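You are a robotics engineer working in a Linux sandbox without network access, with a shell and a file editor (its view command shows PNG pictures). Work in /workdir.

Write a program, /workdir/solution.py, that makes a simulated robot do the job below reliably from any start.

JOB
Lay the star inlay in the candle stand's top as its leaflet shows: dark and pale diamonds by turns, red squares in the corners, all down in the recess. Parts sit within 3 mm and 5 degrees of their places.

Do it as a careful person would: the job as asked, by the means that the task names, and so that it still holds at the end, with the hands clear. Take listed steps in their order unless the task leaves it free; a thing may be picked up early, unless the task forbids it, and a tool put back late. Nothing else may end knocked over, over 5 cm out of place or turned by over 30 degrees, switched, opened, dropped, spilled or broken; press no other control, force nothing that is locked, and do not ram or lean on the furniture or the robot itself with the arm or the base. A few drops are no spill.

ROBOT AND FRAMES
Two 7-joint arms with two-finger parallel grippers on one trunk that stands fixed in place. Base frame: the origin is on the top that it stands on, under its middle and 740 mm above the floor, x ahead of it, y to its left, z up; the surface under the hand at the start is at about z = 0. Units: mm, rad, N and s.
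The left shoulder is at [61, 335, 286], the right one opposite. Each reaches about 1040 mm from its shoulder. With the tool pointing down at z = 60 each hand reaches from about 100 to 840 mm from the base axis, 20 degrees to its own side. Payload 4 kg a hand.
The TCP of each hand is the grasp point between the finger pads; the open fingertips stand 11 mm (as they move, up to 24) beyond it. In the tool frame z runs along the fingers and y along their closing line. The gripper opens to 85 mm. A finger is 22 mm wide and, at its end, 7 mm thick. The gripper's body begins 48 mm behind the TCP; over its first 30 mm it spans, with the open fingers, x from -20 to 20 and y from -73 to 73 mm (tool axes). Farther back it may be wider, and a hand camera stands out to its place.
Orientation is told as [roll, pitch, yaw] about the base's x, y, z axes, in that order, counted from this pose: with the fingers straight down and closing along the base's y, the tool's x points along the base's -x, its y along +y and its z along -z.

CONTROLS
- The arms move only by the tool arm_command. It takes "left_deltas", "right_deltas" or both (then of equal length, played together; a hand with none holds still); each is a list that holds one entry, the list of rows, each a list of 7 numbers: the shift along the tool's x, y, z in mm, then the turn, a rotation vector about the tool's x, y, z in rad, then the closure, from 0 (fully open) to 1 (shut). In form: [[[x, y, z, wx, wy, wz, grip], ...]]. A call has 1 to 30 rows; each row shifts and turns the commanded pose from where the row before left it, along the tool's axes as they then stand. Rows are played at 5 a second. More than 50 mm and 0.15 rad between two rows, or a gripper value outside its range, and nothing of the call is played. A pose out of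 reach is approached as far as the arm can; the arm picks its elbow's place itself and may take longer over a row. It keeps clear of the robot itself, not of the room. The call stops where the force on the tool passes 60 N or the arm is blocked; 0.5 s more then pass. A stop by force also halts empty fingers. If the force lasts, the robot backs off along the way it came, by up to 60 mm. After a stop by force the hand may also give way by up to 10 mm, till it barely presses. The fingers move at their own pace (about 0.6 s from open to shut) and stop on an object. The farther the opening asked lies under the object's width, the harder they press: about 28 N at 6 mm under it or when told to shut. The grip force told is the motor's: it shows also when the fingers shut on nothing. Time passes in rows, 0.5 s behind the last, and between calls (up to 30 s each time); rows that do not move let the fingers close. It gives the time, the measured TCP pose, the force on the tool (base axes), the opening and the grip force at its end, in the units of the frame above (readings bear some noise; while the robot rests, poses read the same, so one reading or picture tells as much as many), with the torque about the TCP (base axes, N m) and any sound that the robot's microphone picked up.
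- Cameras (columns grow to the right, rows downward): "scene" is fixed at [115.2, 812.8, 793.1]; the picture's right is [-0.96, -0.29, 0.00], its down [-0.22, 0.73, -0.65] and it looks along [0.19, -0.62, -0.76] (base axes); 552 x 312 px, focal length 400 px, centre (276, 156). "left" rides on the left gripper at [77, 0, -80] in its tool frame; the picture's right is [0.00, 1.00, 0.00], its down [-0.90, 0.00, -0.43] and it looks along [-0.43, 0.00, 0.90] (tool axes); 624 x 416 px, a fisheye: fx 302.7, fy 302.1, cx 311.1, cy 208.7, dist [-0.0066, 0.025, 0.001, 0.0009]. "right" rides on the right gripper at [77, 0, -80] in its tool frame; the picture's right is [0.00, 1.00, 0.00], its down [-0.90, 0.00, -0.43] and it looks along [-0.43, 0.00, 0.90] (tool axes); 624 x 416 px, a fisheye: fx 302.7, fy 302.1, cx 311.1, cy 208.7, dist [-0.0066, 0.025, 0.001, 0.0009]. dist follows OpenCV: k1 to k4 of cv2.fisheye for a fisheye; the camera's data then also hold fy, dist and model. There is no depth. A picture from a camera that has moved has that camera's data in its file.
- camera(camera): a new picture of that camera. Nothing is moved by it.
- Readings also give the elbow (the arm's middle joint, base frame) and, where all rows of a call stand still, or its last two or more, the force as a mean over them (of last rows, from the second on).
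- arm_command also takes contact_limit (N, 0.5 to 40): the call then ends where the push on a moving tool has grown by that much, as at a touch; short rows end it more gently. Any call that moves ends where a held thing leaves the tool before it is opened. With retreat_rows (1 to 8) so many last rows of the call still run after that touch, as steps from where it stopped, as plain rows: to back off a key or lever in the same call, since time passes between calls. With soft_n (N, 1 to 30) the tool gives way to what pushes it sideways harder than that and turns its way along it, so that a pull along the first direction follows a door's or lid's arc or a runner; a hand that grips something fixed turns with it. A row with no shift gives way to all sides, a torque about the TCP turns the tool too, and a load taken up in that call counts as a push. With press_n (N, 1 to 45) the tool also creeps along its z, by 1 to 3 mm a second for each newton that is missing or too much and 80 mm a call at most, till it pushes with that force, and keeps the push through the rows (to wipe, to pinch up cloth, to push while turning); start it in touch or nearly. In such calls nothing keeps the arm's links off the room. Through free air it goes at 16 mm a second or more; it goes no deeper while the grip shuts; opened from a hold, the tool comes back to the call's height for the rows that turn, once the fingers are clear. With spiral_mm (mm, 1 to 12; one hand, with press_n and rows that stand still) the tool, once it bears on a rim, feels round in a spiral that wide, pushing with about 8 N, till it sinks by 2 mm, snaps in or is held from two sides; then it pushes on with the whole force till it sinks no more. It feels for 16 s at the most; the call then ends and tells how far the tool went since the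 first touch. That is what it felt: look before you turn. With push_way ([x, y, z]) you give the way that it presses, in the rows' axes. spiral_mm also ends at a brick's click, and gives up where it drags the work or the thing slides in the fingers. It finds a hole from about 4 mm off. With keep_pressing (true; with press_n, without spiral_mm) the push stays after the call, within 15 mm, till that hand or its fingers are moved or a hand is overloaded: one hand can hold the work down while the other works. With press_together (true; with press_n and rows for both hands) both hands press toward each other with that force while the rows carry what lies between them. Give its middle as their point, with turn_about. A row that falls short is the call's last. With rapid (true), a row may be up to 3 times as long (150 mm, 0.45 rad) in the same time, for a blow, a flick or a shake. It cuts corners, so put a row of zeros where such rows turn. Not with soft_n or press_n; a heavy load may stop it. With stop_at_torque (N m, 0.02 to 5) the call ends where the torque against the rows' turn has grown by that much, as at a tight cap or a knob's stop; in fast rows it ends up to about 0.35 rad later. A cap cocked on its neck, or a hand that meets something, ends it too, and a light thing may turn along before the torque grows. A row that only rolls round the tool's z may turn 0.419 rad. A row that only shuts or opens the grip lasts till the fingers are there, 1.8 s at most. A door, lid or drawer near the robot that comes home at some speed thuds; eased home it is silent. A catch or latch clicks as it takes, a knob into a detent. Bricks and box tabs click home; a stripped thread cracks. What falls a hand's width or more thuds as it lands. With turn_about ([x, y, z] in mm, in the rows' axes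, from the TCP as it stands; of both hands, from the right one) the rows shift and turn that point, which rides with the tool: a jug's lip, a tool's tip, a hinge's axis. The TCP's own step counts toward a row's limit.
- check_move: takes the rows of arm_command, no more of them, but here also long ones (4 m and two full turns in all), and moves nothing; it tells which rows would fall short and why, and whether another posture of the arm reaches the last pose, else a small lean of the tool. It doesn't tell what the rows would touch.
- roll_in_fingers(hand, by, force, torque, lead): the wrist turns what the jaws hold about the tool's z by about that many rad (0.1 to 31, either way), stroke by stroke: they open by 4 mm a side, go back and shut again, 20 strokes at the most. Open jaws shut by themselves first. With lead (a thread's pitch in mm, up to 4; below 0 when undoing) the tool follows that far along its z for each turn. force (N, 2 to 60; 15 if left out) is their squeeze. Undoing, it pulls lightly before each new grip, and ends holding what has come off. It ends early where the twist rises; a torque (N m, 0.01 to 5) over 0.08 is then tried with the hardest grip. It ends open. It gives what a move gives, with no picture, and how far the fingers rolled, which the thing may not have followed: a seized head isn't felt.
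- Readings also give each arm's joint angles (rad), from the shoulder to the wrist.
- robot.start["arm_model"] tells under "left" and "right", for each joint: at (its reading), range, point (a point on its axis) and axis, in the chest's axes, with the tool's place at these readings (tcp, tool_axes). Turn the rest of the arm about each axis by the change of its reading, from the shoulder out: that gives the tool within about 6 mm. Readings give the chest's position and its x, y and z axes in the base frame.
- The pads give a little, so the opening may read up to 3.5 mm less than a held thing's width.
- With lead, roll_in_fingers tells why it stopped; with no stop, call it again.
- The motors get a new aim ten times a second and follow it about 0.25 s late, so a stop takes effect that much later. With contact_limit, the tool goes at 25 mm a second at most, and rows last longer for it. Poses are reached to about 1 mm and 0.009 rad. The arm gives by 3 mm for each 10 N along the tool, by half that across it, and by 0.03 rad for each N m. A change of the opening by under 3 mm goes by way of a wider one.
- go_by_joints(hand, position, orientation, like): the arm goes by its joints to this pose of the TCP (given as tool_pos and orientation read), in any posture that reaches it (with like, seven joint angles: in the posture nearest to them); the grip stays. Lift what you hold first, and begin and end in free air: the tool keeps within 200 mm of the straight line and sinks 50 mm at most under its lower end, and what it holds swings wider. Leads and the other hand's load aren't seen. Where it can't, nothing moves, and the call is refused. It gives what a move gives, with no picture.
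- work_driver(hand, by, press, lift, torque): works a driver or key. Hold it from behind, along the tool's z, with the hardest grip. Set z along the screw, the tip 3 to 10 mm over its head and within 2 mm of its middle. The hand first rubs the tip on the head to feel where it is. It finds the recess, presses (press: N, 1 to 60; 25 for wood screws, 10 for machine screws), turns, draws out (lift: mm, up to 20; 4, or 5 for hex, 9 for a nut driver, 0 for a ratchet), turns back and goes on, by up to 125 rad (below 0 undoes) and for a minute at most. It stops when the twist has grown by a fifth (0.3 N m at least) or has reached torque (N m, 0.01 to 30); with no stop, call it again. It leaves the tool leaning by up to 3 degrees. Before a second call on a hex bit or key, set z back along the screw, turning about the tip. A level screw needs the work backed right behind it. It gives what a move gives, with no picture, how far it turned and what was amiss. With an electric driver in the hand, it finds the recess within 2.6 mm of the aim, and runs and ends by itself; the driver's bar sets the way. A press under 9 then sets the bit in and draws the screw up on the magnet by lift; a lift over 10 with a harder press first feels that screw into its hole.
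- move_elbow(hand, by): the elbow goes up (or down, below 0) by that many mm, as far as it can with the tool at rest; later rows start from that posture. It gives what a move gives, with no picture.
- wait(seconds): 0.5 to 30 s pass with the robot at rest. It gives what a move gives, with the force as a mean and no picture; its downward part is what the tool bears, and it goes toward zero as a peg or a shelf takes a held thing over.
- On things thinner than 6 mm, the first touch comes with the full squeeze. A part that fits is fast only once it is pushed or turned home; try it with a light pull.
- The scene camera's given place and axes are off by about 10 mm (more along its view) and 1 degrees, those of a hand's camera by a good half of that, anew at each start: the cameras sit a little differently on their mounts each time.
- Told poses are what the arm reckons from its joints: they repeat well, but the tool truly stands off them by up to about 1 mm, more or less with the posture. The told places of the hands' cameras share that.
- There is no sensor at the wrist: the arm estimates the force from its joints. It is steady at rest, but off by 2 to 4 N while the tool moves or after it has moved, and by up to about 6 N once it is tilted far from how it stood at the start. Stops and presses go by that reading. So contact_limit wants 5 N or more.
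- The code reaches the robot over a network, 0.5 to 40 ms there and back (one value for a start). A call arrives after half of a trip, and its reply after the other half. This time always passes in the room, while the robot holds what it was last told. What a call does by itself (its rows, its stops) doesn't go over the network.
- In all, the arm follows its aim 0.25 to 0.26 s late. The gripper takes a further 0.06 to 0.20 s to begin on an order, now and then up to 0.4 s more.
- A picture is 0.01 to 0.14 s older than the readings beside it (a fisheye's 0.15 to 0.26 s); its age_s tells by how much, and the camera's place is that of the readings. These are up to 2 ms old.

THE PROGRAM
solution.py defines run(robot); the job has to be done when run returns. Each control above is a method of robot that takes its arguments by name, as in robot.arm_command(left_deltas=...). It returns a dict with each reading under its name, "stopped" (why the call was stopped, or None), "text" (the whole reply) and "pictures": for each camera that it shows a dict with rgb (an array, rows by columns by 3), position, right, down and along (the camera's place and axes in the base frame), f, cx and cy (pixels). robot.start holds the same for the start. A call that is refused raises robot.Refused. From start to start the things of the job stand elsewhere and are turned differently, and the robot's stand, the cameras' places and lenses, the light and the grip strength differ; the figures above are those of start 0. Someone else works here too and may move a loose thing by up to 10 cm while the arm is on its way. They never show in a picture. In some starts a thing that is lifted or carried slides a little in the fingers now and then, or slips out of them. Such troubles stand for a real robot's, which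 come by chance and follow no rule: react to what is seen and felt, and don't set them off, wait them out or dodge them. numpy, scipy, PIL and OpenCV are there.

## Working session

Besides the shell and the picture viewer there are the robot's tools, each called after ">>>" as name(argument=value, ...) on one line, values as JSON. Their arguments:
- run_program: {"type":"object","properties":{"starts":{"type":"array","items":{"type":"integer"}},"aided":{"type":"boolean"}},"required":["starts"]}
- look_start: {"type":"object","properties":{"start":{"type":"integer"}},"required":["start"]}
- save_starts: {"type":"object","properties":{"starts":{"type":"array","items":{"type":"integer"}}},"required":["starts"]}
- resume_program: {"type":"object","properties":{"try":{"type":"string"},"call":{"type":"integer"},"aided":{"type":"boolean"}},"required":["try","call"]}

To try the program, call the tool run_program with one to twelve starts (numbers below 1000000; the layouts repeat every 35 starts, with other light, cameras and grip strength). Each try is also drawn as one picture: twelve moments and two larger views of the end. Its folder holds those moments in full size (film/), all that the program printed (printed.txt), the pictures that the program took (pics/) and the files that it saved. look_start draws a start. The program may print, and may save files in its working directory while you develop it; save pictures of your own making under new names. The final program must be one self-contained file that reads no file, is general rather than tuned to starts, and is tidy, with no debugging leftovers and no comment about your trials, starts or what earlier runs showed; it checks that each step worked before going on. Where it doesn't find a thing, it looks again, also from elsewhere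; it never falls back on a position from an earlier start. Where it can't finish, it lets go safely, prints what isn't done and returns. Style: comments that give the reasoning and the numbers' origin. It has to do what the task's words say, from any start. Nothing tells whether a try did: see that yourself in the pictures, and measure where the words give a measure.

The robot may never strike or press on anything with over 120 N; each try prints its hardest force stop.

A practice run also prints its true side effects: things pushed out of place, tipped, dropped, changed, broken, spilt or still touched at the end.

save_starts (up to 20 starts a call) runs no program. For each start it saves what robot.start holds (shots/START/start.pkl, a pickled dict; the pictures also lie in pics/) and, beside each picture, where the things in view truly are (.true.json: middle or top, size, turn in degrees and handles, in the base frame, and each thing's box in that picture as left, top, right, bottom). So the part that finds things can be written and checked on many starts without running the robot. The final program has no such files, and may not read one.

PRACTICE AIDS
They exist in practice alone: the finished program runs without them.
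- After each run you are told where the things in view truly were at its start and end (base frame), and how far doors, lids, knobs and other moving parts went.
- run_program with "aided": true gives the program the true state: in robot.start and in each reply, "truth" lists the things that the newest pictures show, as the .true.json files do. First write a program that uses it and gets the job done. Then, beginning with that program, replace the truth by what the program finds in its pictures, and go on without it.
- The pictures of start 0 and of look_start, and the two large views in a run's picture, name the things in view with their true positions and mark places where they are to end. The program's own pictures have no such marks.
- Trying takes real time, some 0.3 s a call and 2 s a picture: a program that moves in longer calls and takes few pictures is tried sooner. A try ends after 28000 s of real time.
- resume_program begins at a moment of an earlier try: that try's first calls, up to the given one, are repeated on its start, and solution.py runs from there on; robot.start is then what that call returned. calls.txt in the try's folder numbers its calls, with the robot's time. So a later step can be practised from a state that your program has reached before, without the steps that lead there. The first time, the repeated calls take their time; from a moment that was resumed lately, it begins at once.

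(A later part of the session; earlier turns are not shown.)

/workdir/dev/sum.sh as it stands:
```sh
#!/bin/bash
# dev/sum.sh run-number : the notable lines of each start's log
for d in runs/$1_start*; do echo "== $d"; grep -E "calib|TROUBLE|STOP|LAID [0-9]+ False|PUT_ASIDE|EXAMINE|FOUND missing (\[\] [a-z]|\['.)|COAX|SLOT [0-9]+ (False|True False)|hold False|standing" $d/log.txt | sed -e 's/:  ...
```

>>> run_program(starts=[0,3,10,14,17,21])

```text
start 0: the program ran to its end; ended at 722 s after 485 calls; force stops 0; side effects: none; picture: runs/020_start0/film.png
truly, at the start (base frame, mm): candle stand top middle [340.0, 195.0, 14.0], turned -90.0 degrees; walnut diamond middle [86.0, 440.0, 7.0], turned -177.0 degrees; holly diamond middle [195.0, 386.0, 7.0], turned 145.0 degrees; walnut diamond middle [325.0, 421.0, 7.0], turned 149.0 degrees; holly diamond middle [309.0, 510.0, 7.0], turned -159.0 degrees; walnut diamond middle [173.0, 85.0, 7.0], turned -83.0 degrees; holly diamond middle [245.0, -61.0, 7.0], turned 23.0 degrees; walnut diamond middle [367.0, -88.0, 7.0], turned -90.0 degrees; holly diamond middle [324.0, 27.0, 7.0], turned 2.0 degrees; padauk square middle [547.0, 468.0, 7.0], turned -170.0 degrees; padauk square middle [439.0, 394.0, 7.0], turned 50.0 degrees; padauk square middle [468.0, 27.0, 7.0], turned -76.0 degrees; padauk square middle [430.0, -56.0, 7.0], turned -62.0 degrees; inlay leaflet middle [616.0, 141.0, 133.0], turned -91.0 degrees; retaining ring middle [347.0, -165.0, 12.0], turned -90.0 degrees; fluid nozzle middle [273.0, -135.0, 11.0], turned -90.0 degrees
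truly, at the end (base frame, mm): candle stand top middle [340.0, 195.0, 14.0], turned -90.0 degrees; walnut diamond middle [303.0, 179.0, 26.0], turned 23.0 degrees; holly diamond middle [354.0, 230.0, 26.0], turned 68.0 degrees; walnut diamond middle [377.0, 210.0, 26.0], turned 22.0 degrees; holly diamond middle [305.0, 210.0, 26.0], turned 156.0 degrees; walnut diamond middle [324.0, 232.0, 26.0], turned -68.0 degrees; holly diamond middle [324.0, 159.0, 26.0], turned 67.0 degrees; walnut diamond middle [355.0, 158.0, 26.0], turned -67.0 degrees; holly diamond middle [376.0, 179.0, 26.0], turned -23.0 degrees; padauk square middle [289.0, 246.0, 26.0], turned -90.0 degrees; padauk square middle [391.0, 144.0, 26.0], turned 0.0 degrees; padauk square middle [289.0, 144.0, 26.0], turned -90.0 degrees; padauk square middle [391.0, 245.0, 26.0], turned 0.0 degrees; inlay leaflet middle [616.0, 141.0, 133.0], turned -91.0 degrees; fluid nozzle middle [273.0, -135.0, 11.0], turned -90.0 degrees; air baffle middle [205.0, -135.0, 5.0], turned -90.0 degrees
truly, parts that move: right pull-out support slides from 0 (shut) to 260 (open) mm: 0 at the start, 0 to 0 on the way, 0 at the end
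Looking again: the fingers missed a red square.
Looking again: a dark diamond slipped out of the fingers.
The star is laid.
END t=722 cpu=88 laid 12 views 101 mem 520

start 3: the program ran to its end; ended at 809 s after 527 calls; force stops 0; side effects: none; picture: runs/020_start3/film.png
truly, at the start (base frame, mm): candle stand top middle [213.0, 144.0, 14.0], turned -172.0 degrees; walnut diamond middle [130.0, 413.0, 7.0], turned -13.0 degrees; holly diamond middle [212.0, 331.0, 7.0], turned -44.0 degrees; walnut diamond middle [306.0, 327.0, 7.0], turned 13.0 degrees; holly diamond middle [347.0, 436.0, 7.0], turned -5.0 degrees; walnut diamond middle [166.0, -89.0, 7.0], turned 14.0 degrees; holly diamond middle [1.0, -103.0, 7.0], turned -133.0 degrees; walnut diamond middle [291.0, -118.0, 7.0], turned 3.0 degrees; holly diamond middle [309.0, -44.0, 7.0], turned 18.0 degrees; padauk square middle [487.0, 418.0, 7.0], turned -117.0 degrees; padauk square middle [400.0, 344.0, 7.0], turned 161.0 degrees; padauk square middle [398.0, -29.0, 7.0], turned 7.0 degrees; padauk square middle [413.0, -149.0, 7.0], turned 65.0 degrees; inlay leaflet middle [559.0, 120.0, 133.0], turned -89.0 degrees; retaining ring middle [297.0, -215.0, 12.0], turned -90.0 degrees; fluid nozzle middle [223.0, -185.0, 11.0], turned -90.0 degrees
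truly, at the end (base frame, mm): candle stand top middle [213.0, 144.0, 14.0], turned -172.0 degrees; walnut diamond middle [247.0, 164.0, 26.0], turned -149.0 degrees; holly diamond middle [223.0, 181.0, 26.0], turned -104.0 degrees; walnut diamond middle [192.0, 178.0, 26.0], turned -59.0 degrees; holly diamond middle [175.0, 153.0, 26.0], turned -14.0 degrees; walnut diamond middle [179.0, 123.0, 26.0], turned 30.0 degrees; holly diamond middle [204.0, 106.0, 26.0], turned -106.0 degrees; walnut diamond middle [234.0, 110.0, 26.0], turned -60.0 degrees; holly diamond middle [252.0, 134.0, 26.0], turned -14.0 degrees; padauk square middle [155.0, 187.0, 26.0], turned -82.0 degrees; padauk square middle [256.0, 202.0, 26.0], turned 98.0 degrees; padauk square middle [271.0, 101.0, 26.0], turned 8.0 degrees; padauk square middle [170.0, 86.0, 26.0], turned 98.0 degrees; inlay leaflet middle [559.0, 120.0, 133.0], turned -89.0 degrees; fluid nozzle middle [223.0, -185.0, 11.0], turned -90.0 degrees; air baffle middle [155.0, -185.0, 5.0], turned -90.0 degrees
truly, parts that move: right pull-out support slides from 0 (shut) to 260 (open) mm: 0 at the start, 0 to 0 on the way, 0 at the end
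Looking again: the pale diamond sits badly in the fingers.
Looking again: a pale diamond has slid in the fingers.
The star is laid.
END t=809 cpu=92 laid 12 views 111 mem 466

start 10: the program ran to its end; ended at 941 s after 591 calls; force stops 0; side effects: none; picture: runs/020_start10/film.png
truly, at the start (base frame, mm): candle stand top middle [243.0, 209.0, 14.0], turned -4.0 degrees; walnut diamond middle [148.0, 495.0, 7.0], turned -168.0 degrees; holly diamond middle [171.0, 371.0, 7.0], turned 10.0 degrees; walnut diamond middle [303.0, 376.0, 7.0], turned -22.0 degrees; holly diamond middle [380.0, 463.0, 7.0], turned -57.0 degrees; walnut diamond middle [208.0, -38.0, 7.0], turned -2.0 degrees; holly diamond middle [229.0, -87.0, 7.0], turned 0.0 degrees; walnut diamond middle [366.0, -73.0, 7.0], turned 18.0 degrees; holly diamond middle [332.0, 27.0, 7.0], turned 76.0 degrees; padauk square middle [469.0, 451.0, 7.0], turned 159.0 degrees; padauk square middle [442.0, 380.0, 7.0], turned -99.0 degrees; padauk square middle [401.0, 26.0, 7.0], turned 42.0 degrees; padauk square middle [514.0, -132.0, 7.0], turned 2.0 degrees; retaining ring middle [347.0, -165.0, 12.0], turned -90.0 degrees; fluid nozzle middle [273.0, -135.0, 11.0], turned -90.0 degrees; inlay leaflet middle [609.0, 169.0, 133.0], turned -89.0 degrees
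truly, at the end (base frame, mm): candle stand top middle [243.0, 209.0, 14.0], turned -4.0 degrees; walnut diamond middle [207.0, 198.0, 26.0], turned 19.0 degrees; holly diamond middle [208.0, 227.0, 26.0], turned -26.0 degrees; walnut diamond middle [230.0, 246.0, 26.0], turned -71.0 degrees; holly diamond middle [225.0, 174.0, 26.0], turned -116.0 degrees; walnut diamond middle [280.0, 221.0, 26.0], turned 18.0 degrees; holly diamond middle [277.0, 191.0, 26.0], turned -27.0 degrees; walnut diamond middle [255.0, 171.0, 26.0], turned 108.0 degrees; holly diamond middle [260.0, 242.0, 26.0], turned 64.0 degrees; padauk square middle [188.0, 161.0, 26.0], turned 176.0 degrees; padauk square middle [297.0, 255.0, 26.0], turned 176.0 degrees; padauk square middle [290.0, 154.0, 26.0], turned -4.0 degrees; padauk square middle [195.0, 263.0, 26.0], turned 86.0 degrees; inlay leaflet middle [609.0, 169.0, 133.0], turned -89.0 degrees; fluid nozzle middle [273.0, -135.0, 11.0], turned -90.0 degrees; air baffle middle [205.0, -135.0, 5.0], turned -90.0 degrees
truly, parts that move: right pull-out support slides from 0 (shut) to 260 (open) mm: 0 at the start, 0 to 0 on the way, 0 at the end
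Looking again: the fingers missed a red square.
Looking again: a dark diamond may not sit in its place.
Looking again: a dark diamond is no longer where it was.
Looking again: a dark diamond is no longer where it was.
The star is laid.
END t=941 cpu=119 laid 12 views 125 mem 426

start 14: the program ran to its end; ended at 651 s after 438 calls; force stops 0; side effects: none; picture: runs/020_start14/film.png
truly, at the start (base frame, mm): candle stand top middle [290.0, 145.0, 14.0], turned -90.0 degrees; walnut diamond middle [170.0, 417.0, 7.0], turned -131.0 degrees; holly diamond middle [168.0, 324.0, 7.0], turned 96.0 degrees; walnut diamond middle [278.0, 331.0, 7.0], turned -12.0 degrees; holly diamond middle [291.0, 458.0, 7.0], turned -71.0 degrees; walnut diamond middle [180.0, -4.0, 7.0], turned -2.0 degrees; holly diamond middle [179.0, -64.0, 7.0], turned -13.0 degrees; walnut diamond middle [362.0, -125.0, 7.0], turned 131.0 degrees; holly diamond middle [277.0, -50.0, 7.0], turned 5.0 degrees; padauk square middle [387.0, 424.0, 7.0], turned 43.0 degrees; padauk square middle [408.0, 335.0, 7.0], turned -112.0 degrees; padauk square middle [391.0, -38.0, 7.0], turned 94.0 degrees; padauk square middle [447.0, -157.0, 7.0], turned 104.0 degrees; inlay leaflet middle [569.0, 145.0, 133.0], turned -90.0 degrees; retaining ring middle [297.0, -215.0, 12.0], turned -90.0 degrees; fluid nozzle middle [223.0, -185.0, 11.0], turned -90.0 degrees
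truly, at the end (base frame, mm): candle stand top middle [290.0, 145.0, 14.0], turned -90.0 degrees; walnut diamond middle [275.0, 181.0, 26.0], turned 113.0 degrees; holly diamond middle [254.0, 161.0, 26.0], turned -22.0 degrees; walnut diamond middle [327.0, 160.0, 26.0], turned 23.0 degrees; holly diamond middle [305.0, 181.0, 26.0], turned -112.0 degrees; walnut diamond middle [255.0, 129.0, 26.0], turned 23.0 degrees; holly diamond middle [326.0, 129.0, 26.0], turned -22.0 degrees; walnut diamond middle [306.0, 108.0, 26.0], turned 113.0 degrees; holly diamond middle [276.0, 109.0, 26.0], turned 67.0 degrees; padauk square middle [239.0, 196.0, 26.0], turned 0.0 degrees; padauk square middle [239.0, 94.0, 26.0], turned -180.0 degrees; padauk square middle [341.0, 94.0, 26.0], turned 90.0 degrees; padauk square middle [341.0, 196.0, 26.0], turned 90.0 degrees; inlay leaflet middle [569.0, 145.0, 133.0], turned -90.0 degrees; fluid nozzle middle [223.0, -185.0, 11.0], turned -90.0 degrees; air baffle middle [155.0, -185.0, 5.0], turned -90.0 degrees
truly, parts that move: right pull-out support slides from 0 (shut) to 260 (open) mm: 0 at the start, 0 to 0 on the way, 0 at the end
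Looking again: the fingers missed a red square.
The star is laid.
END t=651 cpu=69 laid 12 views 90 mem 533

start 17: the program ran to its end; ended at 572 s after 390 calls; force stops 0; side effects: none; picture: runs/020_start17/film.png
truly, at the start (base frame, mm): candle stand top middle [290.0, 545.0, 14.0], turned -90.0 degrees; walnut diamond middle [61.0, 747.0, 7.0], turned -80.0 degrees; holly diamond middle [255.0, 745.0, 7.0], turned -121.0 degrees; walnut diamond middle [340.0, 737.0, 7.0], turned 106.0 degrees; holly diamond middle [236.0, 861.0, 7.0], turned -171.0 degrees; walnut diamond middle [34.0, 448.0, 7.0], turned -121.0 degrees; holly diamond middle [212.0, 289.0, 7.0], turned -20.0 degrees; walnut diamond middle [305.0, 271.0, 7.0], turned 85.0 degrees; holly diamond middle [253.0, 368.0, 7.0], turned -159.0 degrees; padauk square middle [406.0, 833.0, 7.0], turned 46.0 degrees; padauk square middle [421.0, 713.0, 7.0], turned -103.0 degrees; padauk square middle [380.0, 361.0, 7.0], turned -11.0 degrees; padauk square middle [370.0, 264.0, 7.0], turned -104.0 degrees; spray gun leaflet middle [569.0, -60.0, 133.0], turned -90.0 degrees; air cap middle [233.0, 142.0, 18.0], turned -90.0 degrees; retaining ring middle [297.0, 185.0, 12.0], turned -90.0 degrees
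truly, at the end (base frame, mm): candle stand top middle [290.0, 545.0, 14.0], turned -90.0 degrees; walnut diamond middle [327.0, 560.0, 26.0], turned -157.0 degrees; holly diamond middle [324.0, 530.0, 26.0], turned 157.0 degrees; walnut diamond middle [274.0, 581.0, 26.0], turned 112.0 degrees; holly diamond middle [275.0, 508.0, 26.0], turned 67.0 degrees; walnut diamond middle [253.0, 529.0, 26.0], turned -158.0 degrees; holly diamond middle [304.0, 580.0, 26.0], turned 67.0 degrees; walnut diamond middle [305.0, 508.0, 26.0], turned 113.0 degrees; holly diamond middle [253.0, 561.0, 26.0], turned 157.0 degrees; padauk square middle [239.0, 596.0, 26.0], turned 90.0 degrees; padauk square middle [239.0, 493.0, 26.0], turned 180.0 degrees; padauk square middle [341.0, 596.0, 26.0], turned 0.0 degrees; padauk square middle [341.0, 494.0, 26.0], turned -90.0 degrees; inlay leaflet middle [564.0, 573.0, 133.0], turned -91.0 degrees; retaining ring middle [297.0, 185.0, 12.0], turned -90.0 degrees; air cap middle [233.0, 142.0, 18.0], turned -90.0 degrees
truly, parts that move: right pull-out support slides from 0 (shut) to 260 (open) mm: 0 at the start, 0 to 0 on the way, 0 at the end
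The star is laid.
END t=572 cpu=63 laid 12 views 82 mem 539

start 21: the program ran to its end; ended at 593 s after 405 calls; force stops 0; side effects: none; picture: runs/020_start21/film.png
truly, at the start (base frame, mm): candle stand top middle [239.0, 496.0, 14.0], turned 85.0 degrees; walnut diamond middle [74.0, 709.0, 7.0], turned -130.0 degrees; holly diamond middle [243.0, 718.0, 7.0], turned -21.0 degrees; walnut diamond middle [348.0, 681.0, 7.0], turned 137.0 degrees; holly diamond middle [290.0, 786.0, 7.0], turned 169.0 degrees; walnut diamond middle [215.0, 327.0, 7.0], turned 178.0 degrees; holly diamond middle [185.0, 230.0, 7.0], turned -30.0 degrees; walnut diamond middle [337.0, 224.0, 7.0], turned 5.0 degrees; holly diamond middle [322.0, 328.0, 7.0], turned 4.0 degrees; padauk square middle [457.0, 748.0, 7.0], turned 80.0 degrees; padauk square middle [439.0, 660.0, 7.0], turned -88.0 degrees; padauk square middle [439.0, 283.0, 7.0], turned 177.0 degrees; padauk square middle [490.0, 161.0, 7.0], turned -140.0 degrees; retaining ring middle [347.0, 135.0, 12.0], turned -90.0 degrees; air cap middle [283.0, 92.0, 18.0], turned -90.0 degrees; spray gun leaflet middle [619.0, -110.0, 133.0], turned -90.0 degrees
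truly, at the end (base frame, mm): candle stand top middle [239.0, 496.0, 14.0], turned 85.0 degrees; walnut diamond middle [277.0, 509.0, 26.0], turned -163.0 degrees; holly diamond middle [257.0, 530.0, 26.0], turned -119.0 degrees; walnut diamond middle [227.0, 535.0, 26.0], turned 107.0 degrees; holly diamond middle [274.0, 479.0, 26.0], turned 152.0 degrees; walnut diamond middle [251.0, 458.0, 26.0], turned 107.0 degrees; holly diamond middle [205.0, 516.0, 26.0], turned 152.0 degrees; walnut diamond middle [201.0, 485.0, 26.0], turned 18.0 degrees; holly diamond middle [221.0, 463.0, 26.0], turned 61.0 degrees; padauk square middle [183.0, 450.0, 26.0], turned -5.0 degrees; padauk square middle [295.0, 543.0, 26.0], turned -96.0 degrees; padauk square middle [193.0, 552.0, 26.0], turned -5.0 degrees; padauk square middle [285.0, 441.0, 26.0], turned -95.0 degrees; inlay leaflet middle [598.0, 468.0, 133.0], turned -93.0 degrees; air baffle middle [205.0, 165.0, 5.0], turned -90.0 degrees; fluid nozzle middle [273.0, 165.0, 11.0], turned -90.0 degrees
truly, parts that move: right pull-out support slides from 0 (shut) to 260 (open) mm: 0 at the start, 0 to 0 on the way, 0 at the end
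Looking again: the fingers missed a red square.
The star is laid.
END t=592 cpu=68 laid 12 views 88 mem 467
```

```bash
cd /workdir; ls -a runs/020_start0 runs/020_start0/film; dev/sum.sh 020
```

```text
runs/020_start0:
.
..
calls.txt
film
film.png
log.pkl
log.txt
pics
printed.txt
solution.py

runs/020_start0/film:
.
..
00_0s.png
01_23s.png
02_72s.png
03_98s.png
04_139s.png
05_174s.png
06_241s.png
07_302s.png
08_420s.png
09_522s.png
10_681s.png
11_722s.png
== runs/020_start0
  54.7 calib [-4.15 -1.17 -6.34 -2.66 -1.18  2.06  0.19 -0.04 -1.08 -2.69] (340.6 194.0 23.6 y-0.1 t0.1) dis 0.45
 136.3 TROUBLE the fingers missed a red square (547.6 466.8 27.8 y99.7 t0.1)
 157.5 EXAMINE [548.21 467.34  12.99]
 374.6 STOP stopped in row 3 (left hand): the held thing left the tool; the commanded pose is now the measured one (102.1 440.4 38.1 y2.1 t52.2) [0.5, -1.4, 3.1]
 374.6 TROUBLE a dark diamond slipped out of the fingers (102.1 440.4 38.1 y2.1 t52.2)
 404.4   standing dark 0.58 (374.5 182.1 32.7 y-10.2 t104.3)
 404.4   FOUND missing ['dark'] 
 404.4 EXAMINE [102.07 440.41  38.06]
 465.0 PUT_ASIDE
 655.2 PUT_ASIDE
== runs/020_start10
  53.0 calib [-4.42 -4.23  3.86 -3.47 -1.13  8.48 -2.61  0.25 -0.47 -5.11] (242.8 209.4 24.0 y-4.5 t0.1) dis 0.21
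 143.4 TROUBLE the fingers missed a red square (506.8 -130.4 30.9 y-177.9 t18.1)
 163.0 EXAMINE [ 513.98 -131.63   13.01]
 305.5   LAID 7 False exp [1.18 0.  ] -0.0 | [-0.23 -1.09 -0.  ] [ 0. -0.  1.] s0.88 n21
 305.5 TROUBLE a dark diamond may not sit in its place (257.0 168.3 109.5 y-49.1 t10.2)
 452.7 PUT_ASIDE
 489.5 TROUBLE a dark diamond is no longer where it was (428.4 199.2 112.5 y98.6 t25.2)
 511.1 EXAMINE [439.86 143.56  13.  ]
 552.2 TROUBLE a dark diamond is no longer where it was (415.9 181.7 86.2 y122.0 t33.9)
 571.3 EXAMINE [440.34 143.93  13.  ]
 833.1   SLOT 5 False False col 1.0 | [0.8  0.47 0.  ] [-0.   0.  -1.1] s0.78 n47 | [-0.75  0.14  1.73] [-5.   1.7 -0. ] s0.95 n63
 833.1   SLOT 6 False False col 1.0 | [ 0.31 -1.2   0.  ] [-0.  -0.  -0.7] s0.72 n43 | [-0.18 -0.68  1.84] [ 0.9 -3.4  0.2] s0.90 n54
 833.1   FOUND missing ['dark'] d(232.1 244.3 33.3 y108.7 t2.4)
 833.1   SLOT 6 False False col 1.0 | [ 0.31 -1.2   0.  ] [-0.  -0.  -0.7] s0.72 n43 | [-0.18 -0.68  1.84] [ 0.9 -3.4  0.2] s0.90 n54
 833.1 COAX dark (-13.6 34.2 9.3 y113.0 t2.4) -> (-15.4 37.0 8.0 y112.5 t0.0)
 852.4 STOP stopped in row 16 (left hand) (226.7 245.9 58.0 y-26.3 t14.9) [0.2, 1.5, 0.9]
 853.5 STOP stopped in row 3 (left hand) (226.8 246.0 58.0 y-26.4 t14.9) [1.5, 0.7, 1.4]
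 858.0   COAXED -0.31 [0.0, -4.5, 9.4] t: 858.0 left_tool_pos: [226.4, 249.0, 57.5] left_orientation: [-0.007, 0.253, -0.464] left_force: [0.0, -4.5, 9.4] left_ft_torque:
 879.6   SLOT 6 True False col 1.0 | [ 0.11 -0.85  0.  ] [-0.   0.  -0.5] s0.78 n52 | [-0.07 -0.66  1.88] [ 0.7 -3.  -0.2] s0.89 n59
 879.6   FOUND missing [] d(205.6 197.5 33.9 y18.1 t3.1)
 879.6 COAX dark (-36.0 -14.2 9.9 y22.3 t3.2) -> (-37.3 -15.4 8.0 y-156.4 t0.0)
 898.3 STOP stopped in row 14 (left hand) (194.1 192.5 60.7 y-117.0 t29.8) [2.2, 1.6, 1.4]
 899.5 STOP stopped in row 4 (left hand) (193.9 192.1 60.7 y-116.8 t30.2) [2.2, -0.1, 1.0]
 904.0   COAXED -0.94 [1.6, 0.8, 8.3] t: 904.0 left_tool_pos: [190.5, 189.8, 57.4] left_orientation: [0.005, 0.531, -2.038] left_force: [1.6, 0.8, 8.3] left_ft_torque: [0
== runs/020_start14
  63.9 calib [-0.5  -2.62 -6.22 -1.12 -1.22 -3.58  0.82 -0.73 -0.77 -3.6 ] (289.6 144.0 23.8 y0.1 t0.0) dis 0.27
 125.1 TROUBLE the fingers missed a red square (446.3 -157.9 28.9 y-165.4 t0.3)
 147.0 EXAMINE [ 446.66 -158.8    13.  ]
 406.0 PUT_ASIDE
 578.1 PUT_ASIDE
== runs/020_start17
  52.9 calib [ 4.34  3.41 -6.54 -4.37 -5.76 -2.78  1.23  0.49  0.08 -2.59] (290.8 544.8 24.0 y-0.2 t0.1) dis 0.29
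 494.3 PUT_ASIDE
== runs/020_start21
  54.3 calib [-0.97  5.58 13.75 -1.69 -5.09  5.59  1.57  0.56 -1.61 -6.8 ] (238.4 496.6 23.9 y-5.6 t0.0) dis 0.24
  98.3 TROUBLE the fingers missed a red square (456.5 748.0 28.3 y169.3 t0.4)
 117.7 EXAMINE [455.57 747.94  13.  ]
== runs/020_start3
  56.6 calib [ 1.03  3.04  5.74  0.11  0.87  2.42  1.51 -0.64 -0.77 -6.09] (212.7 143.7 23.9 y8.5 t0.1) dis 0.33
 489.7 TROUBLE the pale diamond sits badly in the fingers (228.5 324.1 88.1 y-20.9 t26.1)
 490.6 PUT_ASIDE
 622.3 TROUBLE a pale diamond has slid in the fingers (178.8 149.8 58.2 y142.4 t9.9)
 623.2 PUT_ASIDE
 706.3   SLOT 5 False False col 1.0 | [-2.5   0.09  0.  ] [-0.  -0.   0.4] s0.74 n49 | [-2.87 -0.06  1.04] [-0.4 -1.2 -0.2] s0.91 n60
 706.3   standing dark 0.45 (198.5 176.8 32.9 y-45.7 t107.1)
 706.3   FOUND missing [] d(194.8 174.9 32.0 y121.3 t0.0)
 706.3 COAX dark (-13.9 33.3 8.3 y112.8 t0.0) -> (-15.4 37.0 8.0 y112.5 t0.0)
 725.3 STOP stopped in row 15 (left hand) (192.7 178.3 56.9 y-58.8 t15.0) [-0.3, -2.7, -0.3]
 726.5 STOP stopped in row 4 (left hand) (192.7 178.4 56.9 y-58.8 t15.0) [-0.4, -0.9, -0.6]
 731.0   COAXED -0.89 [1.0, -4.8, 9.7] t: 731.0 left_tool_pos: [190.9, 181.8, 57.4] left_orientation: [0.001, 0.251, -1.026] left_force: [1.0, -4.8, 9.7] left_ft_torque: 
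 750.5   SLOT 4 False False col 1.0 | [-1.77 -0.24  0.  ] [ 0.  -0.   0.6] s0.71 n37 | [-2.18 -0.95  1.82] [ 4.8 -2.7 -0.7] s0.98 n47
 750.5   FOUND missing [] d(244.1 162.1 33.8 y30.5 t4.9)
 750.5 COAX dark (34.5 13.4 9.9 y22.0 t4.9) -> (37.0 15.4 8.0 y22.5 t0.0)
 767.9 STOP stopped in row 16 (left hand) (239.0 163.8 57.2 y30.2 t14.9) [1.4, -1.4, 1.5]
 769.2 STOP stopped in row 4 (left hand) (239.2 163.8 57.2 y30.2 t15.4) [-0.5, -0.5, 0.1]
 773.7   COAXED -0.98 [-5.1, -4.2, 9.6] t: 773.7 left_tool_pos: [241.6, 166.1, 57.6] left_orientation: [0.0, 0.272, 0.525] left_force: [-5.1, -4.2, 9.6] left_ft_torque: [
```

View /workdir/runs/020_start10/film.png

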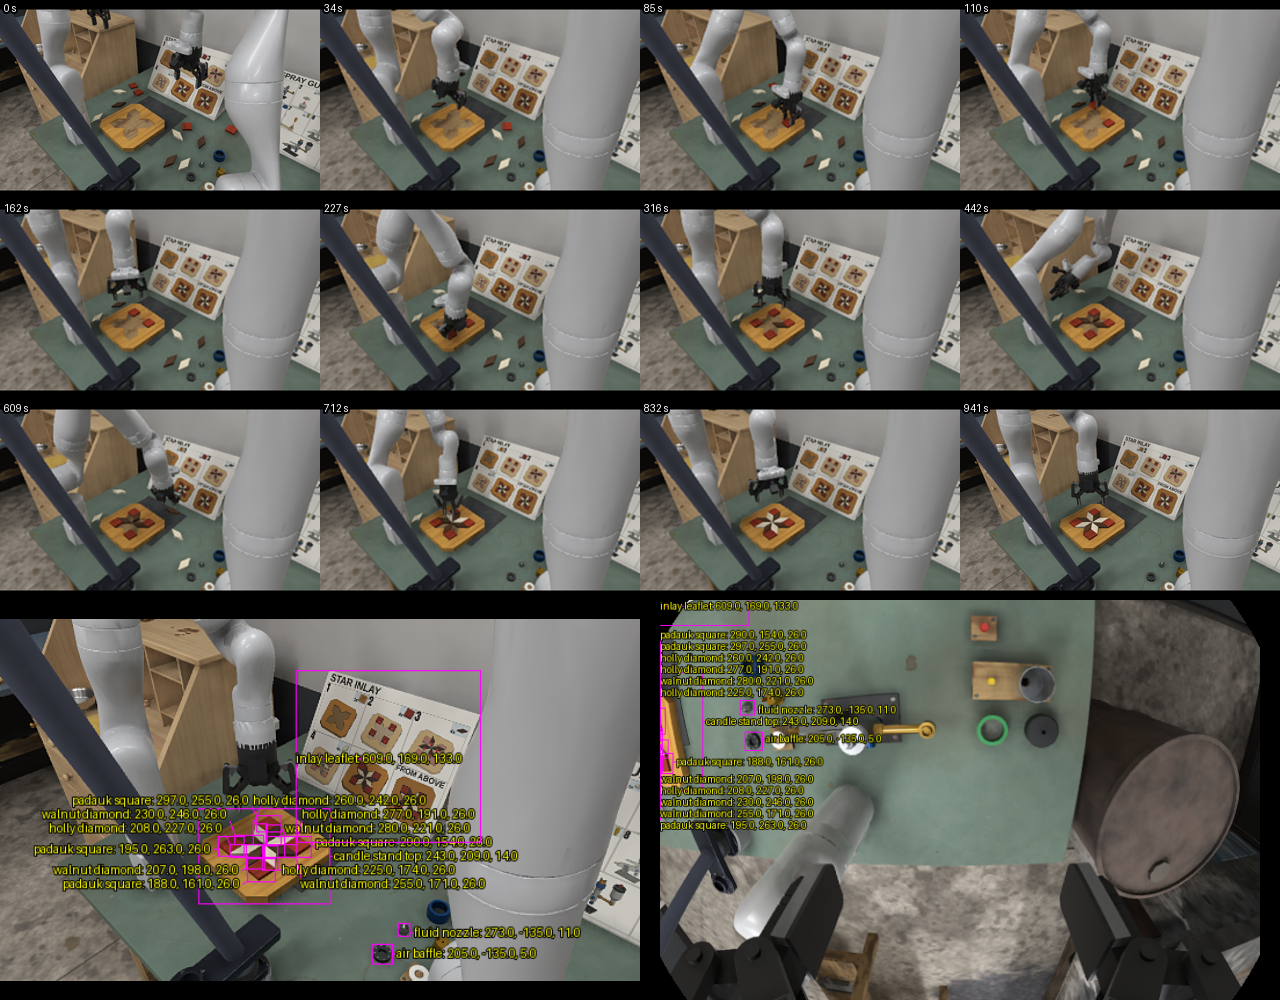

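```bash
cd /workdir && awk '$1>452 && $1<640' runs/020_start10/log.txt | grep -v "SLOT\|top True" | cut -c1-200
```

```text
 452.7 PUT_ASIDE
 452.7   via [[224.0, 355.0, 105.0], [418.0, 59.0, 83.0]]
 459.0 look 58 tool (417.8 60.2 83.1 y-104.5 t52.2) w 29.7
 469.3 look 59 tool (417.1 59.2 83.6 y-104.5 t52.3) w 44.6
 469.3 PLAN dark (439.9 143.6 13.0 y-80.1 t0.0) slot 6 cost 6.2 tilt 34 open 40 q [-0.55  0.66 -0.75  2.43  0.36 -0.16  0.63]
 473.2 look 60 tool (454.9 87.9 111.9 y-79.1 t25.1) w 44.6
 473.2 PLAN dark (440.0 142.1 13.0 y-79.5 t0.0) slot 6 cost 6.2 tilt 34 open 40 q [-0.54  0.66 -0.75  2.44  0.3  -0.17  0.67]
 473.2   via [[337.0, 152.0, 100.0], [427.0, 199.0, 112.0]]
 489.5 look 61 tool (428.4 199.2 112.5 y98.6 t25.2) w 44.6
 489.5   loose p(379,464,13) p(171,373,13) p(229,-86,13) p(332,28,13)
 489.5 TROUBLE a dark diamond is no longer where it was (428.4 199.2 112.5 y98.6 t25.2)
 489.5 RECOVER
 491.4 INSPECT
 497.4 look 62 tool (257.8 226.1 136.9 y38.4 t5.6) w 84.8
 505.3 look 63 tool (240.7 206.4 138.2 y124.7 t5.7) w 84.8
 511.1 look 64 tool (246.0 209.2 138.5 y-131.3 t5.7) w 84.8
 511.1   loose p(229,-86,13) d(444,141,13) p(171,373,13) p(332,28,13) p(379,464,13)
 511.1   FOUND missing [] 
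 511.1 EXAMINE [439.86 143.56  13.  ]
 519.6 look 65 tool (441.1 163.3 151.4 y-82.3 t5.5) w 84.8
 519.6   via [[335.0, 155.0, 176.0], [428.0, 146.0, 152.0]]
 528.2 look 66 tool (428.3 146.9 151.8 y147.7 t5.6) w 84.8
 533.2 look 67 tool (430.7 128.0 151.0 y68.5 t5.6) w 84.8
 533.2   FOUND missing [] 
 533.2 SEEK
 533.2 PLAN dark (440.3 143.9 13.0 y100.3 t0.0) slot 6 cost 5.5 tilt 34 open 40 q [-0.55  0.66 -0.75  2.43  0.34 -0.17  0.65]
 542.1 look 68 tool (421.9 199.3 112.1 y105.5 t25.2) w 84.8
 542.1 PLAN dark (439.2 142.4 13.0 y101.0 t0.0) slot 6 cost 5.4 tilt 34 open 40 q [-0.54  0.66 -0.75  2.44  0.26 -0.19  0.7 ]
 545.5 look 69 tool (429.3 199.5 111.9 y96.7 t25.4) w 84.8
 545.5 PLAN dark (439.3 141.5 13.0 y99.6 t0.0) slot 6 cost 5.4 tilt 34 open 40 q [-0.54  0.66 -0.75  2.43  0.36 -0.16  0.63]
 552.2 look 70 tool (415.9 181.7 86.2 y122.0 t33.9) w 40.3
 552.2   loose p(379,464,13) p(171,373,13) p(229,-86,13) p(332,28,13)
 552.2 TROUBLE a dark diamond is no longer where it was (415.9 181.7 86.2 y122.0 t33.9)
 552.2 RECOVER
 553.8 INSPECT
 561.4 look 71 tool (230.4 190.4 183.4 y66.7 t5.6) w 85.1
 565.6 look 72 tool (241.0 205.8 138.9 y130.4 t5.8) w 85.1
 571.3 look 73 tool (259.4 226.3 184.0 y-125.8 t5.8) w 85.1
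 571.3   loose p(229,-86,13) d(443,142,13) p(171,373,13) p(332,28,13) p(379,464,13)
 571.3   FOUND missing [] 
 571.3 EXAMINE [440.34 143.93  13.  ]
 578.9 look 74 tool (437.1 133.4 151.8 y-125.5 t5.7) w 85.1
 578.9   via [[332.0, 140.0, 151.0], [429.0, 149.0, 152.0]]
 587.0 look 75 tool (429.6 149.0 151.4 y138.1 t5.8) w 85.1
 590.9 look 76 tool (433.3 127.2 151.3 y78.8 t5.7) w 85.1
 590.9   FOUND missing [] 
 590.9 SEEK
 590.9 PLAN dark (440.0 144.0 13.0 y100.0 t0.0) slot 6 cost 6.4 tilt 34 open 40 q [-0.55  0.66 -0.75  2.43  0.36 -0.17  0.63]
 602.9 look 77 tool (387.2 121.0 111.9 y-159.9 t25.2) w 85.1
 602.9 PLAN dark (439.2 142.3 13.0 y100.3 t0.0) slot 6 cost 6.1 tilt 34 open 40 q [-0.54  0.66 -0.75  2.44  0.32 -0.17  0.66]
 606.0 look 78 tool (385.3 122.3 111.7 y-163.0 t25.2) w 85.1
 606.0 PLAN dark (439.2 142.4 13.0 y100.6 t0.0) slot 6 cost 6.2 tilt 34 open 40 q [-0.54  0.66 -0.75  2.44  0.29 -0.18  0.68]
 608.8   via [[386.0, 134.0, 208.0], [414.0, 181.0, 87.0]]
 621.7 look 79 tool (414.6 181.7 86.9 y123.5 t34.0) w 40.9
 628.2 look 80 tool (434.6 149.6 32.0 y121.4 t34.1) w 29.0
 628.2   hold True moved [-1.49  0.23 -1.01] sup 0.64 n23 at [-4.32  0.35 20.02] bias [-0.09 -1.57  0.08]
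 628.2   picked 6 w 29.0 26.6
 630.8   via [[328.0, 108.0, 169.0], [231.0, 219.0, 91.0]]
 639.4 look 81 tool (231.9 218.4 91.1 y40.4 t34.0) w 29.0
 639.4   kept 1.00
```

```bash
cd /workdir && python3 dev/show.py runs/020_start10 59 61 70 79 -n 2
```

```text
(no output)
```

View /workdir/view/a.png

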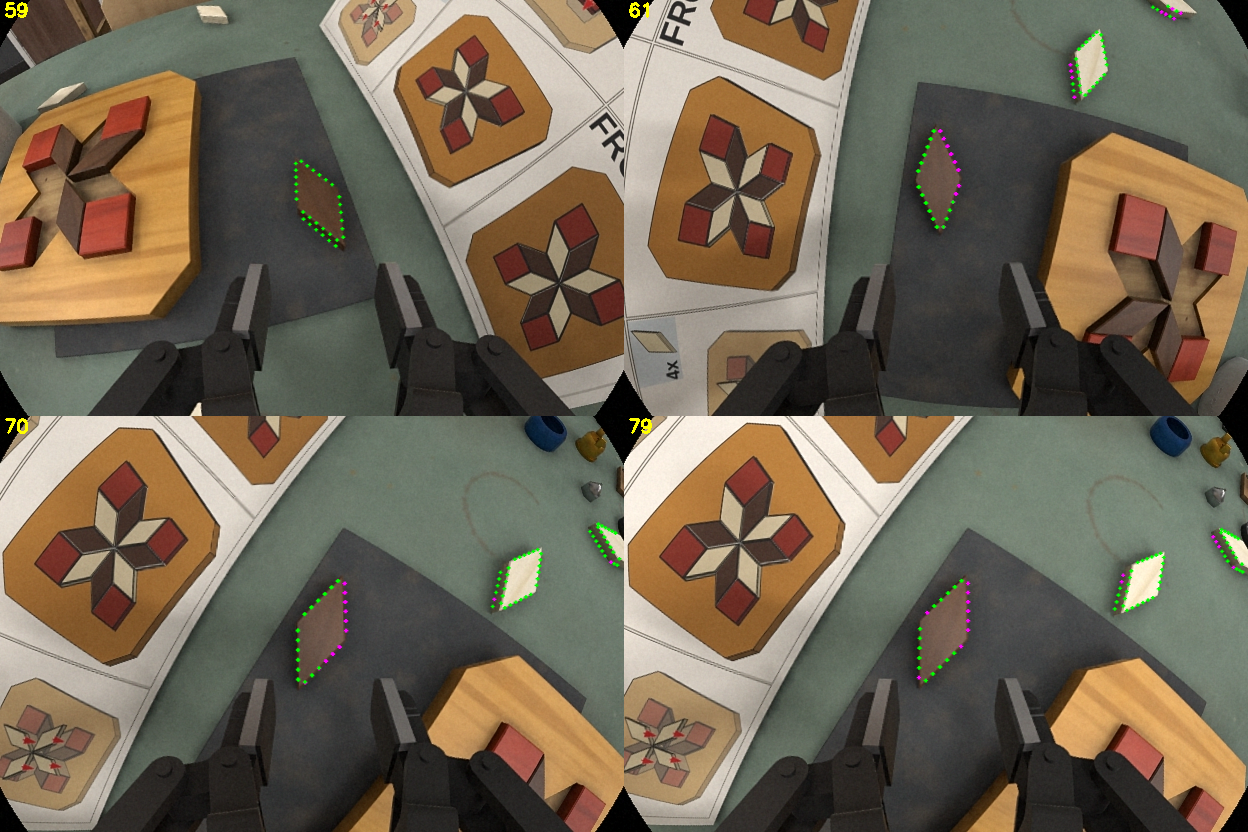

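```bash
cd /workdir && awk '$1>465 && $1<625' runs/020_start3/log.txt | grep -v "SLOT\|top True" | cut -c1-200; awk '$1>345 && $1<376' runs/020_start0/log.txt | grep -v "SLOT\|top True" | cut -c1-200; grep -h "kept" runs/020*/log.txt | awk '{print $3}' | sort -n | head -20 | tr '\n' ' '; grep -h "LAID \(8\|9\|10\|11\)" runs/020*/log.txt | cut -c1-120
```

```text
 472.9 look 64 tool (255.9 358.3 112.9 y33.5 t25.3) w 35.1
 472.9   loose p(346,437,13) p(212,331,13)
 472.9 PLAN pale (211.6 330.5 13.0 y136.6 t0.0) slot 9 cost 5.1 tilt 26 open 40 q [-0.39  0.63 -0.78  2.27  0.52  0.96  2.69]
 476.5 look 65 tool (262.5 340.7 112.5 y12.6 t25.3) w 35.1
 476.5 PLAN pale (211.9 330.7 13.0 y136.8 t0.0) slot 9 cost 5.0 tilt 26 open 40 q [-0.39  0.63 -0.78  2.27  0.51  0.96  2.69]
 481.2 look 66 tool (236.2 321.1 88.1 y-20.6 t26.0) w 40.3
 487.4 look 67 tool (210.6 330.8 32.7 y-20.9 t26.1) w 29.3
 487.4   hold True moved [ 0.08 -0.11  0.04] sup 0.96 n23 at [-9.53  0.28 17.26] bias [-0.22 -0.32  0.46]
 487.4   picked 9 w 29.3 20.0
 489.7 TROUBLE the pale diamond sits badly in the fingers (228.5 324.1 88.1 y-20.9 t26.1)
 489.7 RECOVER
 490.6 PUT_ASIDE
 494.3 look 68 tool (395.9 340.7 87.7 y52.4 t26.2) w 29.3
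 501.9 look 69 tool (395.7 340.5 87.2 y52.4 t26.2) w 43.2
 501.9 INSPECT
 503.9   via [[319.0, 308.0, 110.0], [209.0, 137.0, 137.0]]
 512.3 look 70 tool (209.1 137.5 136.4 y49.8 t5.6) w 85.3
 516.6 look 71 tool (215.4 138.1 136.5 y112.7 t5.8) w 85.3
 522.6 look 72 tool (216.5 148.6 136.4 y-139.0 t5.7) w 85.3
 522.6   FOUND missing [] 
 522.6 SEEK
 522.6 PLAN pale (380.0 319.9 13.0 y-150.0 t0.0) slot 8 cost 3.7 tilt -10 open 40 q [-0.12  0.48  0.    2.1  -0.2   0.69 -0.64]
 532.1 look 73 tool (385.1 327.0 87.3 y-127.5 t9.8) w 40.9
 537.9 look 74 tool (380.4 319.8 32.6 y-127.6 t10.1) w 29.3
 537.9   hold True moved [-0.06  0.17  0.02] sup 1.00 n36 at [ 3.69  0.28 19.26] bias [-0.94 -0.08  0.59]
 537.9   picked 8 w 29.3 20.1
 545.5 look 75 tool (224.0 174.7 91.0 y98.8 t10.0) w 29.3
 545.5   kept 0.92
 547.4 look 76 tool (222.4 181.2 67.5 y98.8 t10.1) w 29.3
 547.4   kept 0.92
 554.9   settled True [-0.14  0.26  0.04] rot [ 1.65  0.62 -2.3 ] F [-1.5, -1.2, -0.3]
 557.5 look 77 tool (223.2 180.8 57.9 y98.3 t10.1) w 29.3
 557.5   kept 0.42
 561.3 look 78 tool (224.7 173.1 115.2 y98.4 t10.1) w 35.1
 561.3   LAID 8 True exp [ 0.06 -0.39] 0.0 | [ 0.68 -0.14 -0.  ] [-0.   0.   0.2] s0.75 n18
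 561.3 PLAN pale (346.8 436.5 13.0 y-5.5 t0.0) slot 9 cost 5.0 tilt -10 open 40 q [-0.22  0.47  0.    2.12  0.18  0.69  0.56]
 572.5 look 79 tool (361.4 386.6 112.3 y-72.2 t25.1) w 35.1
 572.5   loose p(346,437,13)
 572.5 PLAN pale (346.5 436.6 13.0 y-5.4 t0.0) slot 9 cost 5.6 tilt -10 open 40 q [-0.22  0.47  0.    2.12  0.18  0.69  0.56]
 578.2 look 80 tool (398.3 430.1 112.9 y-6.3 t25.4) w 35.1
 578.2 PLAN pale (346.3 436.8 13.0 y-5.4 t0.0) slot 9 cost 5.7 tilt -10 open 40 q [-0.22  0.47  0.    2.12  0.18  0.69  0.56]
 580.5   via [[366.0, 342.0, 202.0], [359.0, 430.0, 88.0]]
 593.3 look 81 tool (357.6 430.1 87.6 y152.2 t10.1) w 40.0
 599.1 look 82 tool (349.5 433.4 32.6 y152.2 t9.9) w 29.3
 599.1   hold True moved [ 0.13  0.99 -0.03] sup 0.97 n34 at [-0.11  0.27 19.94] bias [-0.58  0.62  0.29]
 599.1   picked 9 w 29.3 20.5
 607.4 look 83 tool (183.0 145.9 91.1 y142.9 t10.0) w 29.3
 607.4   kept 0.92
 609.3 look 84 tool (178.2 150.5 66.9 y142.9 t10.0) w 29.3
 609.3   kept 1.00
 619.8   settled True [-0.06  0.53  0.28] rot [-0.93 -0.7  -7.64] F [-0.1, -1.0, -0.1]
 622.3 look 85 tool (178.8 149.8 58.2 y142.4 t9.9) w 29.3
 622.3   kept 0.17
 622.3 TROUBLE a pale diamond has slid in the fingers (178.8 149.8 58.2 y142.4 t9.9)
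 622.3 RECOVER
 623.2 PUT_ASIDE
 345.1 look 47 tool (330.2 225.5 106.3 y135.1 t0.2) w 35.2
 345.1   LAID 5 True exp [1.28 0.04] 0.0 | [ 1.85 -0.01 -0.  ] [-0.  0. -1.] s0.83 n20
 345.1 PLAN dark (87.5 438.5 13.0 y2.2 t0.0) slot None cost 11.2 tilt 52 open 40 q [-0.4   0.89 -0.57  2.23  0.59  1.21  2.76]
 356.7 look 48 tool (149.5 441.0 162.0 y-2.7 t25.2) w 35.2
 356.7   loose p(195,386,13) p(245,-62,13) p(309,510,13) p(325,26,13) d(86,439,13)
 356.7 PLAN dark (85.7 439.4 13.0 y1.7 t0.0) slot None cost 11.1 tilt 52 open 52 q [ 0.25  0.87  0.59  2.2  -0.04  1.02 -2.59]
 360.0 look 49 tool (147.0 437.5 161.7 y-6.3 t25.3) w 35.2
 360.0 PLAN dark (85.5 439.1 13.0 y1.5 t0.0) slot None cost 11.1 tilt 52 open 52 q [ 0.08  0.87  0.58  2.13 -0.06  1.08 -2.6 ]
 366.5 look 50 tool (168.9 441.3 81.7 y1.4 t51.8) w 52.0
 373.5   picked None w 30.4 27.0
 374.6 STOP stopped in row 3 (left hand): the held thing left the tool; the commanded pose is now the measured one (102.1 440.4 38.1 y2.1 t52.2) [0.5, -1.4, 3.1]
 374.6 TROUBLE a dark diamond slipped out of the fingers (102.1 440.4 38.1 y2.1 t52.2)
 374.6 RECOVER
 375.5 INSPECT
0.17 0.38 0.42 0.42 0.42 0.42 0.42 0.42 0.42 0.46 0.46 0.46 0.46 0.46 0.46 0.46 0.46 0.50 0.50 0.50  536.9   LAID 11 True exp [-0.46 -0.09] -0.3 | [ 0.07 -0.53 -0.  ] [ 0.  -0.  -0.3] s1.00 n24
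 570.8   LAID 10 True exp [-0.45 -0.4 ] 0.4 | [ 0.47 -1.41 -0.  ] [0.  0.  0.1] s0.96 n23
 624.1   LAID 8 True exp [-0.72 -0.03] -0.8 | [-0.4   0.71 -0.  ] [-0.   0.   0.2] s1.00 n24
 702.3   LAID 9 True exp [ 0.29 -0.03] -0.5 | [-0.13 -0.14 -0.  ] [ 0.  -0.  -1.8] s1.00 n18
 686.4   LAID 11 True exp [-0.54 -0.28] -0.2 | [-0.57 -0.63 -0.  ] [ 0.   0.  -0.1] s1.00 n18
 715.4   LAID 8 True exp [-0.29  0.1 ] -1.0 | [-0.38  0.09 -0.  ] [-0.  0.  0.] s0.89 n16
 763.2   LAID 10 True exp [ 0.41 -0.86] 1.4 | [ 0.02 -1.28 -0.  ] [-0.   0.   1.3] s1.00 n18
 817.0   LAID 9 True exp [-0.04 -0.33] 0.3 | [ 0.57  0.39 -0.  ] [-0.   0.   1.1] s0.67 n16
 488.9   LAID 11 True exp [ 0.15 -0.27] -0.2 | [-0.13 -1.07 -0.  ] [-0.  -0.   0.6] s1.00 n24
 518.3   LAID 10 True exp [ 0.14 -0.16] -0.5 | [ 0.75  0.11 -0.  ] [0.  0.  0.2] s1.00 n24
 564.4   LAID 8 True exp [-0.71 -0.13] -0.5 | [-0.23  0.74 -0.  ] [ 0. -0.  0.] s1.00 n24
 632.8   LAID 9 True exp [ 0.56 -0.1 ] -0.6 | [ 0.64 -1.37 -0.  ] [ 0.   0.  -0.6] s1.00 n22
 386.4   LAID 11 True exp [-0.49  0.05] -0.4 | [-1.28 -0.89 -0.  ] [ 0.   0.  -1.2] s1.00 n24
 417.7   LAID 9 True exp [ 0.61 -0.12] -0.3 | [ 0.5  -0.76 -0.  ] [-0.  -0.   0.8] s1.00 n18
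 458.5   LAID 8 True exp [-0.92  0.22] -0.6 | [-0.84  1.1  -0.  ] [ 0.   0.  -0.8] s1.00 n24
 553.9   LAID 10 True exp [ 0.02 -0.44] 0.0 | [ 0.91 -0.35 -0.  ] [0.  0.  0.1] s0.96 n23
 436.4   LAID 8 True exp [-0.39  0.18] -0.6 | [-0.48  0.   -0.  ] [-0.   0.  -0.5] s0.83 n20
 464.3   LAID 10 True exp [-0.32 -0.1 ] -0.6 | [-0.42 -0.33  0.  ] [-0. -0.  0.] s1.00 n18
 515.9   LAID 11 True exp [-0.91  0.38] -1.4 | [-0.1   0.91  0.  ] [ 0.  -0.  -0.7] s1.00 n18
 574.0   LAID 9 True exp [ 0.11 -0.39] 0.0 | [-0.19 -1.13 -0.  ] [-0.   0.   0.1] s0.88 n21
 422.9   LAID 11 True exp [ 0.46 -0.41] 0.1 | [ 0.83 -0.62 -0.  ] [ 0. -0.  0.] s0.88 n21
 462.7   LAID 10 True exp [ 0.18 -0.14] -0.3 | [-0.05 -0.65 -0.  ] [ 0. -0.  0.] s0.83 n20
 561.3   LAID 8 True exp [ 0.06 -0.39] 0.0 | [ 0.68 -0.14 -0.  ] [-0.   0.   0.2] s0.75 n18
 687.7   LAID 9 True exp [-1.3   0.39] -0.8 | [-0.08  0.55 -0.  ] [-0.  -0.  -0.4] s1.00 n18
```

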